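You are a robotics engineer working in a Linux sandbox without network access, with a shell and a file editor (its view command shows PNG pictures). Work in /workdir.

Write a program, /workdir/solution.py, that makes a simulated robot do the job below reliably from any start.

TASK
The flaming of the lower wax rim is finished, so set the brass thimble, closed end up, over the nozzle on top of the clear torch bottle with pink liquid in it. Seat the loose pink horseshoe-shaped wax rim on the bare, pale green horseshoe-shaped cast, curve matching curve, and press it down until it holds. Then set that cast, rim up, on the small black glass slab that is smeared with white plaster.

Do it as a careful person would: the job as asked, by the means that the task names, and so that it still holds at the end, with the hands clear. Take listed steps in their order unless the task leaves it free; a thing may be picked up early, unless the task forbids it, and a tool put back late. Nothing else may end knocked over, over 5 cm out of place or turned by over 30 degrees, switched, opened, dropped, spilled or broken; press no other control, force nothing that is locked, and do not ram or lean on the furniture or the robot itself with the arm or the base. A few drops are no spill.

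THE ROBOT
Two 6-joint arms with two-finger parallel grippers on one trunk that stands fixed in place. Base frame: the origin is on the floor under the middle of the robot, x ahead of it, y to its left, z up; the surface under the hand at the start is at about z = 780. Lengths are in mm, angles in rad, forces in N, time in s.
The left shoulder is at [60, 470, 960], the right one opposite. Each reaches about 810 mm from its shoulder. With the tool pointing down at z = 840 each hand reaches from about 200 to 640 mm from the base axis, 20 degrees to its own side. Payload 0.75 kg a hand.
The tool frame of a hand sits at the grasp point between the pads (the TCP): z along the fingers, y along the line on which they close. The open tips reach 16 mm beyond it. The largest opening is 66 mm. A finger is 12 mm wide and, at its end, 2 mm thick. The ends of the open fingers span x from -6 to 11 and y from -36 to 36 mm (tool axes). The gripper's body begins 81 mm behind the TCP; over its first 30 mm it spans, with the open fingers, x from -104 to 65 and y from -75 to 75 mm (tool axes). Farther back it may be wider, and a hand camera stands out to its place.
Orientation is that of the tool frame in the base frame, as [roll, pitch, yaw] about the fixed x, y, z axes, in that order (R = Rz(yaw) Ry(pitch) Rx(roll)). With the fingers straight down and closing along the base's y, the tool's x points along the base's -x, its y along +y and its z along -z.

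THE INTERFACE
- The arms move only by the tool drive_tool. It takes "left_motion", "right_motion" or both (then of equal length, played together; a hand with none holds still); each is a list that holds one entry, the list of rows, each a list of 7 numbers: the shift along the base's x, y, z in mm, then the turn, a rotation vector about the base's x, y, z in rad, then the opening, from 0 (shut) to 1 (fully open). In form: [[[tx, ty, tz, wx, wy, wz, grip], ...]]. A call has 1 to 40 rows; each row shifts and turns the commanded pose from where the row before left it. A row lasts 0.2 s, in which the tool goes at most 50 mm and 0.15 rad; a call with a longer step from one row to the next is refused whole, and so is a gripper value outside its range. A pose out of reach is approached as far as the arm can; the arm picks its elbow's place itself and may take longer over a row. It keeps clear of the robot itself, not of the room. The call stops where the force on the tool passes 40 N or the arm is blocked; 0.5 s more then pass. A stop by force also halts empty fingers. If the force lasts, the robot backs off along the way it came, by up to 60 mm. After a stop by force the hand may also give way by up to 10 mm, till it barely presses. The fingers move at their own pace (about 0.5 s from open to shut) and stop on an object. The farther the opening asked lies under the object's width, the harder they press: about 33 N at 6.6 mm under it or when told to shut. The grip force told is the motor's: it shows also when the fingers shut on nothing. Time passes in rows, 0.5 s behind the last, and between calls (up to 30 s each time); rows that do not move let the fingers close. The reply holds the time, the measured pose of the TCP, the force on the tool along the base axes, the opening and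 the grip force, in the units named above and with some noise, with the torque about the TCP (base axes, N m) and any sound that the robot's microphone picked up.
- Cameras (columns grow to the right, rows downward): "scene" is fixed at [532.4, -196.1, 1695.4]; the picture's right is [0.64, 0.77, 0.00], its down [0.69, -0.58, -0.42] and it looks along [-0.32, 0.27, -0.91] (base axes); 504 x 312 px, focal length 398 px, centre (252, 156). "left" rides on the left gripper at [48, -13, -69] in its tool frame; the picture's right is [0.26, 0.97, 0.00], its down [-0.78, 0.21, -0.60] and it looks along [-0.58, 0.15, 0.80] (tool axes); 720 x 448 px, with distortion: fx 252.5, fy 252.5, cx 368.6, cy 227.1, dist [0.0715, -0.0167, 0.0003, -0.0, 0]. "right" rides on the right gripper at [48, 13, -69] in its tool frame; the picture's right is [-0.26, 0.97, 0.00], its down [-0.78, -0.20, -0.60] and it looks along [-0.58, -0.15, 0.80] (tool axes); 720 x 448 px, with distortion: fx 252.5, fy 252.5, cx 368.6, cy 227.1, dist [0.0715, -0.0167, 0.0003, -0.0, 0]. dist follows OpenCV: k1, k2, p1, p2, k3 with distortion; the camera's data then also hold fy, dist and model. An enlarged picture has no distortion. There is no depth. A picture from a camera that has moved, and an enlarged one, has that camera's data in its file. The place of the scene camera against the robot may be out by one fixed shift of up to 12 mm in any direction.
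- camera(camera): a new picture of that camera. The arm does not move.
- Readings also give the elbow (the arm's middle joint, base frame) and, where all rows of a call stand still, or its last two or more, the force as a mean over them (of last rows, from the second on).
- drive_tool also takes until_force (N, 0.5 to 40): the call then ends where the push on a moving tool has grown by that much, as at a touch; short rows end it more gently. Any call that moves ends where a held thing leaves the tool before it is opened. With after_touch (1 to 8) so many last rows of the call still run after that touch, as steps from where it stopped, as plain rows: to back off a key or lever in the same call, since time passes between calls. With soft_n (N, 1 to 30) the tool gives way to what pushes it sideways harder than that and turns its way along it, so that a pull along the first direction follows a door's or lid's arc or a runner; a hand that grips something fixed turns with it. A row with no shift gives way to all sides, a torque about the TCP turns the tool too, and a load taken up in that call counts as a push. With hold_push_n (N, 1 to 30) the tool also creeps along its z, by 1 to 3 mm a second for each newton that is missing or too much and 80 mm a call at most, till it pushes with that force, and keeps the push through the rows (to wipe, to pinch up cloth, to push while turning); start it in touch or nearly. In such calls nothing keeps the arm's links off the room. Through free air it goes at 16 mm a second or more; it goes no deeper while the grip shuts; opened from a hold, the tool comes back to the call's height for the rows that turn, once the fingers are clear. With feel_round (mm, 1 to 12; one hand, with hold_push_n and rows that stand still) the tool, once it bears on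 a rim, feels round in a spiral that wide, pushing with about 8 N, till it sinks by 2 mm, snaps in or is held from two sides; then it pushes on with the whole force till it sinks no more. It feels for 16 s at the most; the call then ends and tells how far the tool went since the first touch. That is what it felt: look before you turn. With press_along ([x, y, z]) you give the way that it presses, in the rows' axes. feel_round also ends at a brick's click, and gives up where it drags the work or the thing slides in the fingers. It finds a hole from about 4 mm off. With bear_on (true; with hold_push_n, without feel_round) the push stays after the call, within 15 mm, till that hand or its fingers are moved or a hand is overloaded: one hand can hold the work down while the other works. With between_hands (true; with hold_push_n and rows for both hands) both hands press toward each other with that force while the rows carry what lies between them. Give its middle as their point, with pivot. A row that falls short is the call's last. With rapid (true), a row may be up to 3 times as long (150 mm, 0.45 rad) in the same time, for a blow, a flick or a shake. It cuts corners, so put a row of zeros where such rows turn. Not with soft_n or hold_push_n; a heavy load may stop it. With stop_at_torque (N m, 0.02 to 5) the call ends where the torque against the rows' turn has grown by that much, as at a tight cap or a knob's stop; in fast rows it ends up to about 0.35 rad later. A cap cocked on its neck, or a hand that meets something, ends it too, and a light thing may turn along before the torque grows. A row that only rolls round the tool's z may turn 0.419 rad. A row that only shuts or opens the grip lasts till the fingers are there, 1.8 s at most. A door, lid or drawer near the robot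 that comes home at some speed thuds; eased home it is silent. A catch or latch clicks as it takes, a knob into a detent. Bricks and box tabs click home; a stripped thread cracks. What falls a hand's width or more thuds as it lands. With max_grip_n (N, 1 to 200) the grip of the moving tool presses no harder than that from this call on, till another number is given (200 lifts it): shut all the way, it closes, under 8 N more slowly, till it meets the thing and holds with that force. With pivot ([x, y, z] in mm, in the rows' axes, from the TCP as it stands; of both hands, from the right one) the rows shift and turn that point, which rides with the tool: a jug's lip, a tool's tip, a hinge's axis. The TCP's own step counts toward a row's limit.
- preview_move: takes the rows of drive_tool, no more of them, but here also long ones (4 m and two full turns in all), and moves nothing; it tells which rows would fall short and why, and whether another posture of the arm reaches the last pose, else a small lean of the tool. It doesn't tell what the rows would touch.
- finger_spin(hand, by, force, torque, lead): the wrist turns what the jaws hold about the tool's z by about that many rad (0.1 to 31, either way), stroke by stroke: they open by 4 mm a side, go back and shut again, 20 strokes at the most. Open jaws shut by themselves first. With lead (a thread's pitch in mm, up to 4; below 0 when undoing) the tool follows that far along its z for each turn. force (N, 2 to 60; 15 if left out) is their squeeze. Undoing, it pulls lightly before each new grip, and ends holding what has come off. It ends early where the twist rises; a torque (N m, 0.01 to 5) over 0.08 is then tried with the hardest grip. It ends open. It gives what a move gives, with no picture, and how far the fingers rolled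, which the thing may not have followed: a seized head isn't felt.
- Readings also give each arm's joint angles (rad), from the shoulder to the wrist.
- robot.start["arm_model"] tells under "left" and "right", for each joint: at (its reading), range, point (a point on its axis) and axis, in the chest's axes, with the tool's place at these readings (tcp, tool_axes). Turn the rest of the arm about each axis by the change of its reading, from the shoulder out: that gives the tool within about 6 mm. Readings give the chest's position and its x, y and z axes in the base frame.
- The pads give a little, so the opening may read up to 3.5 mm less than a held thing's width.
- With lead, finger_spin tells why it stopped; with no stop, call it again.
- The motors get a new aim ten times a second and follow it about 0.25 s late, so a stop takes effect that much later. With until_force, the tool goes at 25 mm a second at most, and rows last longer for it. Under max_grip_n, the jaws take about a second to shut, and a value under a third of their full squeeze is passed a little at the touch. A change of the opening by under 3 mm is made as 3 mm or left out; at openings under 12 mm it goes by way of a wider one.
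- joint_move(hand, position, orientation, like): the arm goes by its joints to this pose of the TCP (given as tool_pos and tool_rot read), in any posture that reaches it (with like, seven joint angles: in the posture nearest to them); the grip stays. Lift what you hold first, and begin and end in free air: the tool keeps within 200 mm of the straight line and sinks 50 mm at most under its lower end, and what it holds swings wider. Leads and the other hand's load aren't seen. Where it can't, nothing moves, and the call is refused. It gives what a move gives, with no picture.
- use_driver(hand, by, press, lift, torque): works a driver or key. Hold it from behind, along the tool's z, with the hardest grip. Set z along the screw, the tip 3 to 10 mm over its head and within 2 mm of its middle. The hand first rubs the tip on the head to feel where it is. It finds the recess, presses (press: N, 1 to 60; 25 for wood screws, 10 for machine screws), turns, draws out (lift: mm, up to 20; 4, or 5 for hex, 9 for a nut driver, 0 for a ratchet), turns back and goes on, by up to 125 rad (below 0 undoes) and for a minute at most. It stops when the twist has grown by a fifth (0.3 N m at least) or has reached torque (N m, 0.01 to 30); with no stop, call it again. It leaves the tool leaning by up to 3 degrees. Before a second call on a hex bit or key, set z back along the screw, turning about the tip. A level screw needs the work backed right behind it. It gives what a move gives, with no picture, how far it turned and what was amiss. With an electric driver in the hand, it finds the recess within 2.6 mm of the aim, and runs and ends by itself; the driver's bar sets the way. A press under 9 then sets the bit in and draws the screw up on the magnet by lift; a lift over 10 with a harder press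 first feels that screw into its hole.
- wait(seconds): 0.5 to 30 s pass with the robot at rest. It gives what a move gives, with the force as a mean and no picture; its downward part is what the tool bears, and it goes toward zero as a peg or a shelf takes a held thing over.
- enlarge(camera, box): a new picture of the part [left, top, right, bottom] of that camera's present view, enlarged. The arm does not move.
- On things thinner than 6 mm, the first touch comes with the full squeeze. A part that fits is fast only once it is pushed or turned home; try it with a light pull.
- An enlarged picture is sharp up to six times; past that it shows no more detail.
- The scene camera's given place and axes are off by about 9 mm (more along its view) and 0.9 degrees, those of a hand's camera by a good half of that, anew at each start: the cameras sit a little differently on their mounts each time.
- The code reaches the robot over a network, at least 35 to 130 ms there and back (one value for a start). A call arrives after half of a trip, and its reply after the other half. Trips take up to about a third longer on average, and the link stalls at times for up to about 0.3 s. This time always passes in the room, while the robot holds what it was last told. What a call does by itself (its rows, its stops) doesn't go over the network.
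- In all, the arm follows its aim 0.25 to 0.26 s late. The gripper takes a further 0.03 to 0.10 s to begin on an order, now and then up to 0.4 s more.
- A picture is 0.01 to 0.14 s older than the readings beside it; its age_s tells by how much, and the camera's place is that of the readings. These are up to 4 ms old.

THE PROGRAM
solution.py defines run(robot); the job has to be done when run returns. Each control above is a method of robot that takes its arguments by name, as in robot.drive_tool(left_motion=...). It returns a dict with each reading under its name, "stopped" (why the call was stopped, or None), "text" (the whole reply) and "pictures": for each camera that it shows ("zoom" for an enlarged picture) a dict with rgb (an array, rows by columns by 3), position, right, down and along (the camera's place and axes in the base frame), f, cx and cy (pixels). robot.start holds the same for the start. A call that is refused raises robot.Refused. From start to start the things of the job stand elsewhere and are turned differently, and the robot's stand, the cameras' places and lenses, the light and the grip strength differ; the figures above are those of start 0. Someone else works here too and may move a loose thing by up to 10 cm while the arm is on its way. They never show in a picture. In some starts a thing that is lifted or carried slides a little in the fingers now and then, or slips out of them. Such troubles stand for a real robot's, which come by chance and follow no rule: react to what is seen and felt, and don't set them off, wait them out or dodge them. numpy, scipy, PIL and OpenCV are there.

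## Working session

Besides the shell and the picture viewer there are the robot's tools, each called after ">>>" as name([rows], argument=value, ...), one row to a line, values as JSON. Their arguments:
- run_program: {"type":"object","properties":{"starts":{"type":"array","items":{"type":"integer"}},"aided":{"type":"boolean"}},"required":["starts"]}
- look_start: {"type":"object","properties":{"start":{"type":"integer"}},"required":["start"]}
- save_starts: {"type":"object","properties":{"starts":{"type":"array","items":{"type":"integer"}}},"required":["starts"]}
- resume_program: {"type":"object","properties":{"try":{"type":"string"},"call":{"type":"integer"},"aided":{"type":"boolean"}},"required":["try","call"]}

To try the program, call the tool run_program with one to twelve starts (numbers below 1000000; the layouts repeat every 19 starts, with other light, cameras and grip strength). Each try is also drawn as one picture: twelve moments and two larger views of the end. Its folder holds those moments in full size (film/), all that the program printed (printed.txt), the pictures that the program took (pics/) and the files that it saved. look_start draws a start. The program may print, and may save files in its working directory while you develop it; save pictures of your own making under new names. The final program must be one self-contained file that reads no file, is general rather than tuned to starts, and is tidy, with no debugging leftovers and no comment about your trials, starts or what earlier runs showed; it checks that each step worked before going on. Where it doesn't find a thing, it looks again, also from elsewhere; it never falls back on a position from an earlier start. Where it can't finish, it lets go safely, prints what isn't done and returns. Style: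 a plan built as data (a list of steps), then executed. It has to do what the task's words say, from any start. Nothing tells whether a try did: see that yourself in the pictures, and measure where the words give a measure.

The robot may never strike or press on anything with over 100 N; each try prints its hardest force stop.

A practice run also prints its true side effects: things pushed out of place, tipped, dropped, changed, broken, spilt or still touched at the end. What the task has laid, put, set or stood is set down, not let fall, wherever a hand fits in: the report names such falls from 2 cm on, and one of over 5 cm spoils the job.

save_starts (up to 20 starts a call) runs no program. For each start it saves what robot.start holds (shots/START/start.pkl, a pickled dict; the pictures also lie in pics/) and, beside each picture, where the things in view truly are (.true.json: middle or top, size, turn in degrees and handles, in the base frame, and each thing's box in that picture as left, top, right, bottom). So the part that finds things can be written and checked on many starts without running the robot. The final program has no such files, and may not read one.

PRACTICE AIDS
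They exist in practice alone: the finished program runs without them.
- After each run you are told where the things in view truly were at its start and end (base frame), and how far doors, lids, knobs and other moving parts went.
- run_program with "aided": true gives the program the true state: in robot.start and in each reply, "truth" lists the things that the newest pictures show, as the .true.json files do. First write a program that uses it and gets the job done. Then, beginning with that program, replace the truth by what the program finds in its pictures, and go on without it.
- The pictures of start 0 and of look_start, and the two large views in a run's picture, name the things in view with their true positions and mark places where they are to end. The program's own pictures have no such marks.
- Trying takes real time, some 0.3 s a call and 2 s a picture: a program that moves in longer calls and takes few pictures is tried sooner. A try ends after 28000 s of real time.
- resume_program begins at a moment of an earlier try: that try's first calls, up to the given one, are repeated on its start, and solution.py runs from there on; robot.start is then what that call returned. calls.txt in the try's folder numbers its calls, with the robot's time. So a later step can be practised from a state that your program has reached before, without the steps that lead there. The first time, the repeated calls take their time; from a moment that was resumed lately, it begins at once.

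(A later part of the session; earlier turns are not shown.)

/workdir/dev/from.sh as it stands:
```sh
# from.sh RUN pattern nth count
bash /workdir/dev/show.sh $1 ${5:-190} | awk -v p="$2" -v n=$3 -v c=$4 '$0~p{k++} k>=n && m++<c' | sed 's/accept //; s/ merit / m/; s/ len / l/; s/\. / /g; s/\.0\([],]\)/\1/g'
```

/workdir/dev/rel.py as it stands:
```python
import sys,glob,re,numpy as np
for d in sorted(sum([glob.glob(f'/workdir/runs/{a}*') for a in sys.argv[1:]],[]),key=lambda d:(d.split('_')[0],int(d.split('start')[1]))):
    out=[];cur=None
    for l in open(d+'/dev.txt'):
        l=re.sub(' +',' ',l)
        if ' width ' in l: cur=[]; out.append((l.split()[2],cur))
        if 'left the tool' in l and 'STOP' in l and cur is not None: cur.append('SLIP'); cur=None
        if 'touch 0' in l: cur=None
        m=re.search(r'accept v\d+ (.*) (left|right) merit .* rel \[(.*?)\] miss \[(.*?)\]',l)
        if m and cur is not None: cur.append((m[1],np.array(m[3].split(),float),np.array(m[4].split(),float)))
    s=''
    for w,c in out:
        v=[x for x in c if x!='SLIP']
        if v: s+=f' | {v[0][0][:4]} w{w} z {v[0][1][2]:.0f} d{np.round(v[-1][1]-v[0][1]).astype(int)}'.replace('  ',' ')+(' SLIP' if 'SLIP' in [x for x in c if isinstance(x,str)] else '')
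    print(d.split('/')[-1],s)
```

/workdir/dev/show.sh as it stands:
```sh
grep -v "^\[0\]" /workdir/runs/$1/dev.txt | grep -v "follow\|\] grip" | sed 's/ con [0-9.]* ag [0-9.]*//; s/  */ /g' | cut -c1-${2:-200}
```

>>> run_program(starts=[0,2,5,16,18,21,25,26,12,28], aided=true)

```text
start 0: the program ran to its end; ended at 130 s after 92 calls; force stops 0; side effects: none; picture: runs/025_start0/film.png
truly, at the start (base frame, mm): tall snuffing thimble middle [325.0, -228.0, 797.0], turned -35.0 degrees; torch head middle [473.0, -75.0, 916.0], turned 21.0 degrees; lower jaw cast middle [295.0, 145.0, 791.0], turned -15.0 degrees; mixing slab middle [476.0, 79.0, 782.0], turned 144.0 degrees; lower wax rim middle [344.0, 20.0, 790.0], turned -90.0 degrees; alcohol torch middle [473.0, -75.0, 843.0], turned 21.0 degrees; plaster lump middle [434.0, 79.0, 789.0], turned 147.0 degrees; hot rim plate middle [570.0, -134.0, 789.0], turned -87.0 degrees
truly, at the end (base frame, mm): tall snuffing thimble middle [470.0, -76.0, 926.0], turned -150.0 degrees; torch head middle [473.0, -75.0, 916.0], turned 21.0 degrees; lower jaw cast middle [504.0, 74.0, 796.0], turned 69.0 degrees; mixing slab middle [476.0, 79.0, 782.0], turned 144.0 degrees; sponge middle [555.0, -350.0, 796.0]; alcohol torch middle [473.0, -75.0, 843.0], turned 21.0 degrees; plaster lump middle [434.0, 79.0, 789.0], turned 147.0 degrees
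truly, parts that move: curing box door turns from 0 (shut) to 115 (open) degrees: 0 at the start, 0 to 0 on the way, 0 at the end; start button slides from 0 (shut) to 3 (open) mm: -0 at the start, -0 to -0 on the way, -0 at the end; tooth box lid turns from 0 (shut) to 170 (open) degrees: -0 at the start, -0 to -0 on the way, -0 at the end; tooth box lid turns from 0 (shut) to 170 (open) degrees: -0 at the start, -0 to -0 on the way, -0 at the end; tooth box lid turns from 0 (shut) to 170 (open) degrees: -0 at the start, -0 to -0 on the way, -0 at the end; tooth box lid turns from 0 (shut) to 170 (open) degrees: -0 at the start, -0 to -0 on the way, -0 at the end; pliers handle turns from 0 (shut) to -22 (open) degrees: 0 at the start, 0 to 0 on the way, 0 at the end

start 2: the program ran to its end; ended at 107 s after 85 calls; force stops 0; side effects: none; picture: runs/025_start2/film.png
truly, at the start (base frame, mm): tall snuffing thimble middle [437.0, 7.0, 797.0], turned 104.0 degrees; torch head middle [351.0, -140.0, 916.0], turned 95.0 degrees; lower jaw cast middle [334.0, 252.0, 791.0], turned 36.0 degrees; mixing slab middle [468.0, 109.0, 782.0], turned 80.0 degrees; alcohol torch middle [351.0, -140.0, 843.0], turned 95.0 degrees; lower wax rim middle [344.0, 20.0, 790.0], turned -90.0 degrees; plaster lump middle [449.0, 147.0, 789.0], turned 83.0 degrees; hot rim plate middle [570.0, -134.0, 789.0], turned -87.0 degrees; wax stick middle [679.0, 243.0, 785.0], turned -117.0 degrees; wax spatula middle [684.0, 280.0, 790.0], turned -130.0 degrees; wax stick middle [694.0, 239.0, 786.0], turned -120.0 degrees
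truly, at the end (base frame, mm): tall snuffing thimble middle [350.0, -140.0, 926.0], turned 93.0 degrees; torch head middle [351.0, -140.0, 916.0], turned 95.0 degrees; lower jaw cast middle [476.0, 79.0, 796.0], turned 50.0 degrees; mixing slab middle [468.0, 109.0, 782.0], turned 80.0 degrees; alcohol torch middle [351.0, -140.0, 843.0], turned 95.0 degrees; plaster lump middle [449.0, 147.0, 789.0], turned 83.0 degrees; sponge middle [555.0, -350.0, 796.0]; lower wax rim middle [480.0, 76.0, 809.0], turned 50.0 degrees
truly, parts that move: tooth box lid turns from 0 (shut) to 170 (open) degrees: -0 at the start, -0 to -0 on the way, -0 at the end; tooth box lid turns from 0 (shut) to 170 (open) degrees: -0 at the start, -0 to -0 on the way, -0 at the end; tooth box lid turns from 0 (shut) to 170 (open) degrees: -0 at the start, -0 to -0 on the way, -0 at the end; curing box door turns from 0 (shut) to 115 (open) degrees: 0 at the start, 0 to 0 on the way, 0 at the end; pliers handle turns from 0 (shut) to -22 (open) degrees: 0 at the start, 0 to 0 on the way, 0 at the end

start 5: the program ran to its end; ended at 129 s after 97 calls; force stops 0; side effects: none; picture: runs/025_start5/film.png
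truly, at the start (base frame, mm): tall snuffing thimble middle [251.0, -69.0, 797.0], turned -23.0 degrees; torch head middle [466.0, -72.0, 916.0], turned -44.0 degrees; lower jaw cast middle [287.0, 270.0, 791.0], turned -82.0 degrees; mixing slab middle [474.0, 124.0, 782.0], turned 29.0 degrees; lower wax rim middle [344.0, 70.0, 790.0], turned -90.0 degrees; alcohol torch middle [466.0, -72.0, 843.0], turned -44.0 degrees; plaster lump middle [491.0, 163.0, 789.0], turned 32.0 degrees; hot rim plate middle [570.0, -84.0, 789.0], turned -87.0 degrees; sponge middle [555.0, -300.0, 796.0]
truly, at the end (base frame, mm): tall snuffing thimble middle [465.0, -71.0, 926.0], turned -133.0 degrees; torch head middle [466.0, -72.0, 916.0], turned -44.0 degrees; lower jaw cast middle [450.0, 110.0, 796.0], turned -136.0 degrees; mixing slab middle [474.0, 124.0, 782.0], turned 30.0 degrees; lower wax rim middle [447.0, 114.0, 809.0], turned -136.0 degrees; plaster lump middle [491.0, 163.0, 789.0], turned 33.0 degrees; alcohol torch middle [466.0, -72.0, 843.0], turned -44.0 degrees; sponge middle [555.0, -300.0, 796.0]
truly, parts that move: curing box door turns from 0 (shut) to 115 (open) degrees: 0 at the start, 0 to 0 on the way, 0 at the end; start button slides from 0 (shut) to 3 (open) mm: -0 at the start, -0 to -0 on the way, -0 at the end; tooth box lid turns from 0 (shut) to 170 (open) degrees: -0 at the start, -0 to -0 on the way, -0 at the end; tooth box lid turns from 0 (shut) to 170 (open) degrees: -0 at the start, -0 to -0 on the way, -0 at the end; tooth box lid turns from 0 (shut) to 170 (open) degrees: -0 at the start, -0 to -0 on the way, -0 at the end; pliers handle turns from 0 (shut) to -22 (open) degrees: 0 at the start, 0 to 0 on the way, 0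 at the end; tooth box lid turns from 0 (shut) to 170 (open) degrees: -0 at the start, -0 to -0 on the way, -0 at the end; tooth box lid turns from 0 (shut) to 170 (open) degrees: -0 at the start, -0 to -0 on the way, -0 at the end
stopped in row 14 (left hand): the held thing left the tool; the commanded pose is now the measured one

start 16: the program ran to its end; ended at 114 s after 93 calls; force stops 0; side effects: none; picture: runs/025_start16/film.png
truly, at the start (base frame, mm): tall snuffing thimble middle [451.0, -207.0, 797.0], turned -119.0 degrees; torch head middle [480.0, -110.0, 916.0], turned 72.0 degrees; lower jaw cast middle [285.0, 114.0, 791.0], turned -67.0 degrees; mixing slab middle [498.0, 76.0, 782.0], turned 24.0 degrees; alcohol torch middle [480.0, -110.0, 843.0], turned 72.0 degrees; lower wax rim middle [344.0, -30.0, 790.0], turned -90.0 degrees; plaster lump middle [519.0, 113.0, 789.0], turned 27.0 degrees; hot rim plate middle [570.0, -184.0, 789.0], turned -87.0 degrees; sponge middle [555.0, -400.0, 796.0]
truly, at the end (base frame, mm): tall snuffing thimble middle [480.0, -111.0, 926.0], turned -101.0 degrees; torch head middle [480.0, -110.0, 916.0], turned 72.0 degrees; lower jaw cast middle [478.0, 68.0, 796.0], turned -141.0 degrees; mixing slab middle [498.0, 76.0, 782.0], turned 24.0 degrees; alcohol torch middle [480.0, -110.0, 843.0], turned 72.0 degrees; lower wax rim middle [475.0, 72.0, 809.0], turned -141.0 degrees
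truly, parts that move: curing box door turns from 0 (shut) to 115 (open) degrees: 0 at the start, 0 to 0 on the way, 0 at the end; kitchen scale tare button slides from 0 (shut) to 2 (open) mm: -0 at the start, -0 to -0 on the way, -0 at the end; tooth box lid turns from 0 (shut) to 170 (open) degrees: -0 at the start, -0 to -0 on the way, -0 at the end; tooth box lid turns from 0 (shut) to 170 (open) degrees: -0 at the start, -0 to -0 on the way, -0 at the end; tooth box lid turns from 0 (shut) to 170 (open) degrees: -0 at the start, -0 to -0 on the way, -0 at the end; tooth box lid turns from 0 (shut) to 170 (open) degrees: -0 at the start, -0 to -0 on the way, -0 at the end; dial turns from 0 (shut) to 355 (open) degrees: 0 at the start, 0 to 0 on the way, 0 at the end; tooth box lid turns from 0 (shut) to 170 (open) degrees: -0 at the start, -0 to -0 on the way, -0 at the end
the thimble is not where it was

start 18: the program ran to its end; ended at 135 s after 111 calls; force stops 0; side effects: none; picture: runs/025_start18/film.png
truly, at the start (base frame, mm): tall snuffing thimble middle [254.0, 46.0, 797.0], turned 32.0 degrees; torch head middle [447.0, -186.0, 916.0], turned 89.0 degrees; lower jaw cast middle [284.0, 136.0, 791.0], turned 18.0 degrees; mixing slab middle [461.0, 71.0, 782.0], turned 1.0 degrees; lower wax rim middle [344.0, 20.0, 790.0], turned -90.0 degrees; alcohol torch middle [447.0, -186.0, 843.0], turned 89.0 degrees; plaster lump middle [495.0, 96.0, 789.0], turned 4.0 degrees; hot rim plate middle [570.0, -134.0, 789.0], turned -87.0 degrees
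truly, at the end (base frame, mm): tall snuffing thimble middle [446.0, -189.0, 926.0], turned -138.0 degrees; torch head middle [447.0, -186.0, 916.0], turned 89.0 degrees; lower jaw cast middle [449.0, 57.0, 796.0], turned 62.0 degrees; mixing slab middle [461.0, 71.0, 782.0], turned 1.0 degrees; alcohol torch middle [447.0, -186.0, 843.0], turned 89.0 degrees; sponge middle [555.0, -350.0, 796.0]; lower wax rim middle [453.0, 54.0, 809.0], turned 61.0 degrees; plaster lump middle [495.0, 96.0, 789.0], turned 4.0 degrees
truly, parts that move: curing box door turns from 0 (shut) to 115 (open) degrees: 0 at the start, 0 to 0 on the way, 0 at the end; start button slides from 0 (shut) to 3 (open) mm: -0 at the start, -0 to -0 on the way, -0 at the end; tooth box lid turns from 0 (shut) to 170 (open) degrees: -0 at the start, -0 to -0 on the way, -0 at the end; top drawer slides from 0 (shut) to 320 (open) mm: 0 at the start, 0 to 0 on the way, 0 at the end; tooth box lid turns from 0 (shut) to 170 (open) degrees: -0 at the start, -0 to -0 on the way, -0 at the end; tooth box lid turns from 0 (shut) to 170 (open) degrees: -0 at the start, -0 to -0 on the way, -0 at the end; tooth box lid turns from 0 (shut) to 170 (open) degrees: -0 at the start, -0 to -0 on the way, -0 at the end
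the fingers missed the rim

start 21: the program ran to its end; ended at 118 s after 97 calls; force stops 0; side effects: none; picture: runs/025_start21/film.png
truly, at the start (base frame, mm): tall snuffing thimble middle [437.0, 7.0, 797.0], turned 104.0 degrees; torch head middle [351.0, -140.0, 916.0], turned 95.0 degrees; lower jaw cast middle [334.0, 252.0, 791.0], turned 36.0 degrees; mixing slab middle [468.0, 109.0, 782.0], turned 80.0 degrees; alcohol torch middle [351.0, -140.0, 843.0], turned 95.0 degrees; lower wax rim middle [344.0, 20.0, 790.0], turned -90.0 degrees; plaster lump middle [449.0, 147.0, 789.0], turned 83.0 degrees; hot rim plate middle [570.0, -134.0, 789.0], turned -87.0 degrees; wax stick middle [679.0, 243.0, 785.0], turned -117.0 degrees; wax spatula middle [684.0, 280.0, 790.0], turned -130.0 degrees; wax stick middle [694.0, 239.0, 786.0], turned -120.0 degrees
truly, at the end (base frame, mm): tall snuffing thimble middle [350.0, -139.0, 926.0], turned 43.0 degrees; torch head middle [351.0, -140.0, 916.0], turned 95.0 degrees; lower jaw cast middle [475.0, 81.0, 796.0], turned 35.0 degrees; mixing slab middle [468.0, 109.0, 782.0], turned 80.0 degrees; alcohol torch middle [351.0, -140.0, 843.0], turned 95.0 degrees; plaster lump middle [449.0, 147.0, 789.0], turned 83.0 degrees; sponge middle [555.0, -350.0, 796.0]; lower wax rim middle [478.0, 77.0, 809.0], turned 36.0 degrees
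truly, parts that move: tooth box lid turns from 0 (shut) to 170 (open) degrees: -0 at the start, -0 to -0 on the way, -0 at the end; tooth box lid turns from 0 (shut) to 170 (open) degrees: -0 at the start, -0 to -0 on the way, -0 at the end; tooth box lid turns from 0 (shut) to 170 (open) degrees: -0 at the start, -0 to -0 on the way, -0 at the end; tooth box lid turns from 0 (shut) to 170 (open) degrees: -0 at the start, -0 to -0 on the way, -0 at the end; curing box door turns from 0 (shut) to 115 (open) degrees: 0 at the start, 0 to 0 on the way, 0 at the end; pliers handle turns from 0 (shut) to -22 (open) degrees: 0 at the start, 0 to 0 on the way, 0 at the end; tooth box lid turns from 0 (shut) to 170 (open) degrees: -0 at the start, -0 to -0 on the way, -0 at the end
stopped in row 4 (left hand): the held thing left the tool; the commanded pose is now the measured one

start 25: the program ran to its end; ended at 152 s after 120 calls; force stops 0; side effects: none; picture: runs/025_start25/film.png
truly, at the start (base frame, mm): tall snuffing thimble middle [279.0, 17.0, 797.0], turned -81.0 degrees; torch head middle [480.0, -85.0, 916.0], turned -172.0 degrees; lower jaw cast middle [362.0, 164.0, 791.0], turned 142.0 degrees; mixing slab middle [505.0, 125.0, 782.0], turned 33.0 degrees; lower wax rim middle [344.0, 20.0, 790.0], turned -90.0 degrees; alcohol torch middle [480.0, -85.0, 843.0], turned -172.0 degrees; plaster lump middle [520.0, 164.0, 789.0], turned 36.0 degrees; hot rim plate middle [570.0, -134.0, 789.0], turned -87.0 degrees
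truly, at the end (base frame, mm): tall snuffing thimble middle [480.0, -86.0, 926.0], turned -46.0 degrees; torch head middle [480.0, -85.0, 916.0], turned -172.0 degrees; lower jaw cast middle [485.0, 111.0, 796.0], turned -133.0 degrees; mixing slab middle [505.0, 125.0, 782.0], turned 33.0 degrees; lower wax rim middle [481.0, 115.0, 809.0], turned -134.0 degrees; sponge middle [555.0, -350.0, 796.0]; alcohol torch middle [480.0, -85.0, 843.0], turned -172.0 degrees; plaster lump middle [520.0, 164.0, 789.0], turned 36.0 degrees
truly, parts that move: curing box door turns from 0 (shut) to 115 (open) degrees: 0 at the start, 0 to 0 on the way, 0 at the end; tooth box lid turns from 0 (shut) to 170 (open) degrees: -0 at the start, -0 to -0 on the way, -0 at the end; tooth box lid turns from 0 (shut) to 170 (open) degrees: -0 at the start, -0 to -0 on the way, -0 at the end; tooth box lid turns from 0 (shut) to 170 (open) degrees: -0 at the start, -0 to -0 on the way, -0 at the end; tooth box lid turns from 0 (shut) to 170 (open) degrees: -0 at the start, -0 to -0 on the way, -0 at the end; pliers handle turns from 0 (shut) to -22 (open) degrees: 0 at the start, 0 to 0 on the way, 0 at the end; tooth box lid turns from 0 (shut) to 170 (open) degrees: -0 at the start, -0 to -0 on the way, -0 at the end
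the cast is not where it was

start 26: the program ran to its end; ended at 142 s after 107 calls; force stops 0; side effects: none; picture: runs/025_start26/film.png
truly, at the start (base frame, mm): tall snuffing thimble middle [319.0, -154.0, 797.0], turned -77.0 degrees; torch head middle [406.0, -32.0, 916.0], turned -10.0 degrees; lower jaw cast middle [404.0, 286.0, 791.0], turned 50.0 degrees; mixing slab middle [518.0, 140.0, 782.0], turned 68.0 degrees; alcohol torch middle [406.0, -32.0, 843.0], turned -10.0 degrees; lower wax rim middle [394.0, 70.0, 790.0], turned -90.0 degrees; plaster lump middle [507.0, 181.0, 789.0], turned 71.0 degrees; hot rim plate middle [620.0, -84.0, 789.0], turned -87.0 degrees
truly, at the end (base frame, mm): tall snuffing thimble middle [406.0, -31.0, 926.0], turned -141.0 degrees; torch head middle [406.0, -32.0, 916.0], turned -10.0 degrees; lower jaw cast middle [520.0, 107.0, 796.0], turned 38.0 degrees; mixing slab middle [518.0, 140.0, 782.0], turned 68.0 degrees; plaster lump middle [507.0, 181.0, 789.0], turned 71.0 degrees; alcohol torch middle [406.0, -32.0, 843.0], turned -10.0 degrees; lower wax rim middle [523.0, 103.0, 809.0], turned 38.0 degrees
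truly, parts that move: top drawer slides from 0 (shut) to 320 (open) mm: 0 at the start, 0 to 0 on the way, 0 at the end; middle drawer slides from 0 (shut) to 320 (open) mm: 0 at the start, 0 to 0 on the way, 0 at the end; curing box door turns from 0 (shut) to 115 (open) degrees: 0 at the start, 0 to 0 on the way, 0 at the end; tooth box lid turns from 0 (shut) to 170 (open) degrees: -0 at the start, -0 to -0 on the way, -0 at the end; pliers handle turns from 0 (shut) to -22 (open) degrees: 0 at the start, 0 to 0 on the way, 0 at the end; tooth box lid turns from 0 (shut) to 170 (open) degrees: -0 at the start, -0 to -0 on the way, -0 at the end; tooth box lid turns from 0 (shut) to 170 (open) degrees: -0 at the start, -0 to -0 on the way, -0 at the end; tooth box lid turns from 0 (shut) to 170 (open) degrees: -0 at the start, -0 to -0 on the way, -0 at the end

start 12: the program ran to its end; ended at 113 s after 86 calls; force stops 0; side effects: none; picture: runs/025_start12/film.png
truly, at the start (base frame, mm): tall snuffing thimble middle [260.0, -71.0, 797.0], turned 81.0 degrees; torch head middle [392.0, -57.0, 916.0], turned 95.0 degrees; lower jaw cast middle [443.0, 250.0, 791.0], turned 152.0 degrees; mixing slab middle [463.0, 56.0, 782.0], turned -5.0 degrees; alcohol torch middle [392.0, -57.0, 843.0], turned 95.0 degrees; lower wax rim middle [344.0, 20.0, 790.0], turned -90.0 degrees; plaster lump middle [499.0, 78.0, 789.0], turned -2.0 degrees; hot rim plate middle [570.0, -134.0, 789.0], turned -87.0 degrees
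truly, at the end (base frame, mm): tall snuffing thimble middle [392.0, -57.0, 926.0], turned -25.0 degrees; torch head middle [392.0, -57.0, 916.0], turned 95.0 degrees; lower jaw cast middle [436.0, 62.0, 796.0], turned -155.0 degrees; mixing slab middle [463.0, 56.0, 782.0], turned -5.0 degrees; alcohol torch middle [392.0, -57.0, 843.0], turned 95.0 degrees; lower wax rim middle [433.0, 66.0, 809.0], turned -154.0 degrees; sponge middle [555.0, -350.0, 796.0]
truly, parts that move: curing box door turns from 0 (shut) to 115 (open) degrees: 0 at the start, 0 to 0 on the way, 0 at the end; tooth box lid turns from 0 (shut) to 170 (open) degrees: -0 at the start, -0 to -0 on the way, -0 at the end; tooth box lid turns from 0 (shut) to 170 (open) degrees: -0 at the start, -0 to -0 on the way, -0 at the end; tooth box lid turns from 0 (shut) to 170 (open) degrees: -0 at the start, -0 to -0 on the way, -0 at the end; tooth box lid turns from 0 (shut) to 170 (open) degrees: -0 at the start, -0 to -0 on the way, -0 at the end; pliers handle turns from 0 (shut) to -22 (open) degrees: 0 at the start, 0 to 0 on the way, 0 at the end

start 28: the program ran to its end; ended at 104 s after 89 calls; force stops 0; side effects: none; picture: runs/025_start28/film.png
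truly, at the start (base frame, mm): tall snuffing thimble middle [275.0, -106.0, 797.0], turned -95.0 degrees; torch head middle [426.0, -127.0, 916.0], turned -97.0 degrees; lower jaw cast middle [336.0, 253.0, 791.0], turned -27.0 degrees; mixing slab middle [482.0, 77.0, 782.0], turned 146.0 degrees; alcohol torch middle [426.0, -127.0, 843.0], turned -97.0 degrees; lower wax rim middle [344.0, 20.0, 790.0], turned -90.0 degrees; plaster lump middle [440.0, 75.0, 789.0], turned 149.0 degrees; hot rim plate middle [570.0, -134.0, 789.0], turned -87.0 degrees
truly, at the end (base frame, mm): tall snuffing thimble middle [428.0, -129.0, 926.0], turned -120.0 degrees; torch head middle [426.0, -127.0, 916.0], turned -96.0 degrees; lower jaw cast middle [502.0, 80.0, 796.0], turned -138.0 degrees; mixing slab middle [482.0, 77.0, 782.0], turned 146.0 degrees; alcohol torch middle [426.0, -127.0, 843.0], turned -96.0 degrees; sponge middle [555.0, -350.0, 796.0]; plaster lump middle [440.0, 75.0, 789.0], turned 149.0 degrees; lower wax rim middle [499.0, 84.0, 809.0], turned -139.0 degrees
truly, parts that move: top drawer slides from 0 (shut) to 320 (open) mm: 0 at the start, 0 to 0 on the way, 0 at the end; middle drawer slides from 0 (shut) to 320 (open) mm: 0 at the start, 0 to 0 on the way, 0 at the end; curing box door turns from 0 (shut) to 115 (open) degrees: 0 at the start, 0 to 0 on the way, 0 at the end; tooth box lid turns from 0 (shut) to 170 (open) degrees: -0 at the start, -0 to -0 on the way, -0 at the end; tooth box lid turns from 0 (shut) to 170 (open) degrees: -0 at the start, -0 to -0 on the way, -0 at the end; start button slides from 0 (shut) to 3 (open) mm: -0 at the start, -0 to -0 on the way, -0 at the end; tooth box lid turns from 0 (shut) to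 170 (open) degrees: -0 at the start, -0 to -0 on the way, -0 at the end; pliers handle turns from 0 (shut) to -22 (open) degrees: 0 at the start, 0 to 0 on the way, 0 at the end
the thimble is not where it was
```

```bash
cd /workdir; python3 dev/sum.py 025 | cut -c1-600; python3 dev/rel.py 025; grep -h " width " runs/025*/dev.txt | awk '{printf "%s/%s ", $3,$4}'; echo; bash dev/from.sh 025_start18 "grasp" 2 22 230 | sed 's/  */ /g'; grep -B12 -A3 "cast is not where" runs/025_start25/dev.txt | grep -v follow | sed 's/  */ /g' | cut -c1-230
```

```text
025_start0 [5]v014 slab merit 0.52; [51] SNAP; [84]v068 thimble sur 11
025_start2 [3]v008 rim merit 0.67; [3]v009 rim merit 0.49; [48] SNAP
025_start5 [3]v009 rim merit 0.54; [39]v034 rim sur 5; [46] SNAP; [67] STOP stopped in row 14 (left hand): the held thing left the tool; the commanded pose is now the measured ; [67] T: stopped in row 14 (left hand): the held thing left the tool; the commanded pose is now the measured on; [73]v056 cast with the rim merit 0.51
025_start12 [3]v008 rim merit 0.61; [52] SNAP
025_start16 [3]v009 rim merit 0.54; [8]v016 rej thimble right 0.00; [8] T: the thimble is not where it was; [13]v018 rej thimble left 0.00; [13]v019 thimble merit 0.67; [31]v031 torch merit 0.67; [59] SNAP
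025_start18 [2]v006 torch merit 0.60; [3]v009 rim merit 0.59; [37]v034 rim sur 6; [42] STOP stopped in row 4 (left hand): the held thing left the tool; the commanded pose is now the measured o; [43] T: the fingers missed the rim; [50]v038 rej rim right 0.00; [50]v039 rej rim scene 0.42; [69] SNAP; [105]v076 cast with the rim sur 6
025_start21 [39]v034 rim sur 9; [47] SNAP; [67] STOP stopped in row 4 (left hand): the held thing left the tool; the commanded pose is now the measured o; [67] T: stopped in row 4 (left hand): the held thing left the tool; the commanded pose is now the measured one; [73]v055 rej cast with the rim right 0.00; [73]v056 cast with the rim merit 0.54
025_start25 [3]v008 rim merit 0.51; [3]v009 rim merit 0.59; [51] SNAP; [60]v050 rej cast left 0.36; [60] T: the cast is not where it was; [64]v053 rej rim right 0.00; [64]v054 rim merit 0.63
025_start26 [3]v009 rim merit 0.53; [4]v012 cast merit 0.62; relay; [73] SNAP; [106]v073 thimble sur 5
025_start28 [3]v008 rim merit 0.66; [3]v009 rim merit 0.56; [8]v016 rej thimble right 0.00; [8] T: the thimble is not where it was; [12]v018 rej thimble left 0.00; [12]v019 rej thimble right 0.23; [55] SNAP; [88]v070 thimble sur 5
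025_start0  | thim w28.80 z 25 d[0 0 1] | rim w52.80 z 24 d[ 1 0 -1] | cast w53.30 z 41 d[0 0 0]
025_start2  | thim w28.30 z 29 d[2 0 0] | rim w52.90 z 25 d[ 1 0 -1] | cast w53.30 z 40 d[0 0 0]
025_start5  | thim w28.40 z 26 d[-2 0 2] | rim w52.20 z 25 d[-1 0 0] | cast w53.20 z 38 d[0 0 0] SLIP | cast w53.20 z 37 d[0 0 0]
025_start12  | thim w28.60 z 26 d[0 0 0] | rim w52.90 z 13 d[0 0 0] | cast w53.40 z 37 d[0 0 0]
025_start16  | thim w28.30 z 22 d[-1 0 1] | rim w53.10 z 21 d[0 0 0] | cast w53.50 z 34 d[0 0 0]
025_start18  | thim w28.20 z 25 d[0 0 0] | rim w52.80 z 26 d[0 1 1] | cast w53.40 z 39 d[0 0 0]
025_start21  | thim w28.20 z 25 d[0 0 0] | rim w52.70 z 27 d[2 0 3] | cast w53.20 z 40 d[0 0 0] SLIP | cast w53.20 z 39 d[1 0 0]
025_start25  | thim w28.60 z 26 d[0 0 0] | rim w53.00 z 23 d[0 0 0] | rim w52.40 z 24 d[-13  2 -38] | cast w52.70 z 36 d[0 0 0]
025_start26  | thim w28.60 z 26 d[0 0 0] | rim w18.00 z 26 d[0 0 0] | rim w53.00 z 28 d[ 0 0 -1] | cast w53.00 z 40 d[0 0 0]
025_start28  | thim w28.60 z 22 d[0 0 0] | rim w52.60 z 23 d[ 0 0 -1] | cast w53.60 z 33 d[0 0 0]
28.80/25.70 52.80/12.20 53.30/12.80 28.60/22.00 52.90/11.50 53.40/10.70 28.30/23.80 53.10/10.60 53.50/11.00 28.20/20.70 0.00/22.70 52.80/10.60 53.40/11.10 28.30/25.60 52.90/10.60 53.30/10.40 28.20/26.00 52.70/11.90 53.20/12.50 53.20/12.00 28.60/22.80 53.00/11.00 52.40/11.90 52.70/11.00 28.60/23.80 18.00/8.60 53.00/11.10 53.00/11.30 28.60/23.20 52.60/13.40 53.60/13.20 28.40/24.90 52.20/11.70 53.20/13.10 53.20/11.70 
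[34] grasp 0.32 ('left', 66, array([ 5.7, 0.1, -56.7]))
[34] view rim [0 0 0.] 377.45 415.37
[34] route right 0 5.29 29.53 100.00
[35] route left 0 32.66 100.00 57.66
[37] v034 rim left m0.97 l341 sur 5.69 at [350.1 29.8 790.5] yaw -90.2 tilt 0.1 TRUE [344, 20, 790] -90.0 0
[39] v035 rim left m1.00 l345 sur 1.11 at [350.4 29.4 790.5] yaw -90.3 tilt 0.1 TRUE [344, 20, 790] -90.0 0
[39] align [ 0.8 0.6 0.7 -0.1 -0.3 -0.3]
[41] v036 rim left m0.99 l336 sur 0.96 at [350.4 29.2 790.5] yaw -90.3 tilt 0.2 TRUE [344, 20, 790] -90.0 0
[41] align [-0.2 1.8 1.8 0.2 0 -0.3]
[42] STOP stopped in row 4 (left hand): the held thing left the tool; the commanded pose is now the measured one [357.7 29.4 818.4]
[43] width 0.00 22.70
[43] TROUBLE the fingers missed the rim
[49] candidate rim left 0.21 0.59 [350.3 39.9]
[50] v037 rim left m1.00 l294 sur 0.40 at [351.1 40.8 790 ] yaw -88.9 tilt 2.5 TRUE [344, 31, 790] -88.0 0
[50] reject v038 rim right m0.00 l0
[50] reject v039 rim scene m0.42 l680
[50] grasp 0.35 ('left', 66, array([ 3.2, 0.5, -56.9]))
[50] view rim [0 0 0.] 376.34 415.42
[50] route left 0 24.48 47.10 57.66
[52] v040 rim left m1.00 l343 sur 1.42 at [350.4 40.4 790.1] yaw -88.8 tilt 1.0 TRUE [344, 31, 790] -88.0 0
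[54] v041 rim left m1.00 l345 sur 1.37 at [350 40.5 790.5] yaw -88.7 tilt 1.2 TRUE [344, 31, 790] -88.0 0
[54] align [-0.4 -0 0.8 0 -0.1 -0 ]
[53] accept v046 rim left merit 1.00 con 0.00 ag 1.00 len 354 sur 2.19 at [367.9 165.4 802.7] yaw 141.3 tilt 0.5 rel [17.4 0.7 22.2] miss [-0.7 -0.8 0.2 1.5 0.1 0.4] TRUE [365.0, 169.0, 805.0] 141.0 1
[53] accept v047 cast left merit 1.00 con 0.00 ag 1.00 len 211 sur 1.48 at [366.1 162.7 790.1] yaw 141.6 tilt 0.1 TRUE [362.0, 165.0, 792.0] 142.0 1
[53] rel [-0.3 -0. -0.2 0.4 0.1 -0.3]
[55] accept v048 rim left merit 1.00 con 0.00 ag 1.00 len 352 sur 1.80 at [369.5 165.1 819.4] yaw 141.2 tilt 0.2 rel [17.4 0.7 22. ] miss [-0.7 -0.9 0.3 1.5 0.1 0.4] TRUE [367.0, 169.0, 822.0] 141.0 1
[55] accept v049 cast left merit 1.00 con 0.00 ag 1.00 len 212 sur 0.24 at [367.2 163. 806.7] yaw 141.6 tilt 0.1 rel [ 0.5 2.9 -12.8] miss [ 0. 0. -0. 0.1 0.1 0.1] TRUE [363.0, 165.0, 808.0] 142.0 1
[56] touch 0 [-1.1 1. -0.5] [1.9, -1.3, 6.0]
[57] touch 3 [-0.8 0.8 -0.7] [1.1, -1.4, 8.1]
[60] reject v050 cast left merit 0.36 con 0.20 ag 0.36 len 187
[60] accept v051 rim left merit 0.99 con 0.00 ag 0.99 len 412 sur 0.63 at [363.9 173.5 802.6] yaw 149.8 tilt 2.2 rel [-0.4 -3.1 12.6] miss [ 0. -0. 0.4 -2.7 0.1 0. ] TRUE [360.0, 176.0, 804.0] 150.0 0
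[60] TROUBLE the cast is not where it was
[63] candidate rim left 0.45 0.87 [365. 171.8]
[64] accept v052 rim left merit 0.99 con 0.00 ag 0.99 len 409 sur 2.37 at [363.8 173.3 802. ] yaw 149.8 tilt 2.4 TRUE [360.0, 176.0, 804.0] 150.0 0
[64] reject v053 rim right merit 0.00 con 0.00 ag 0.00 len 0
```

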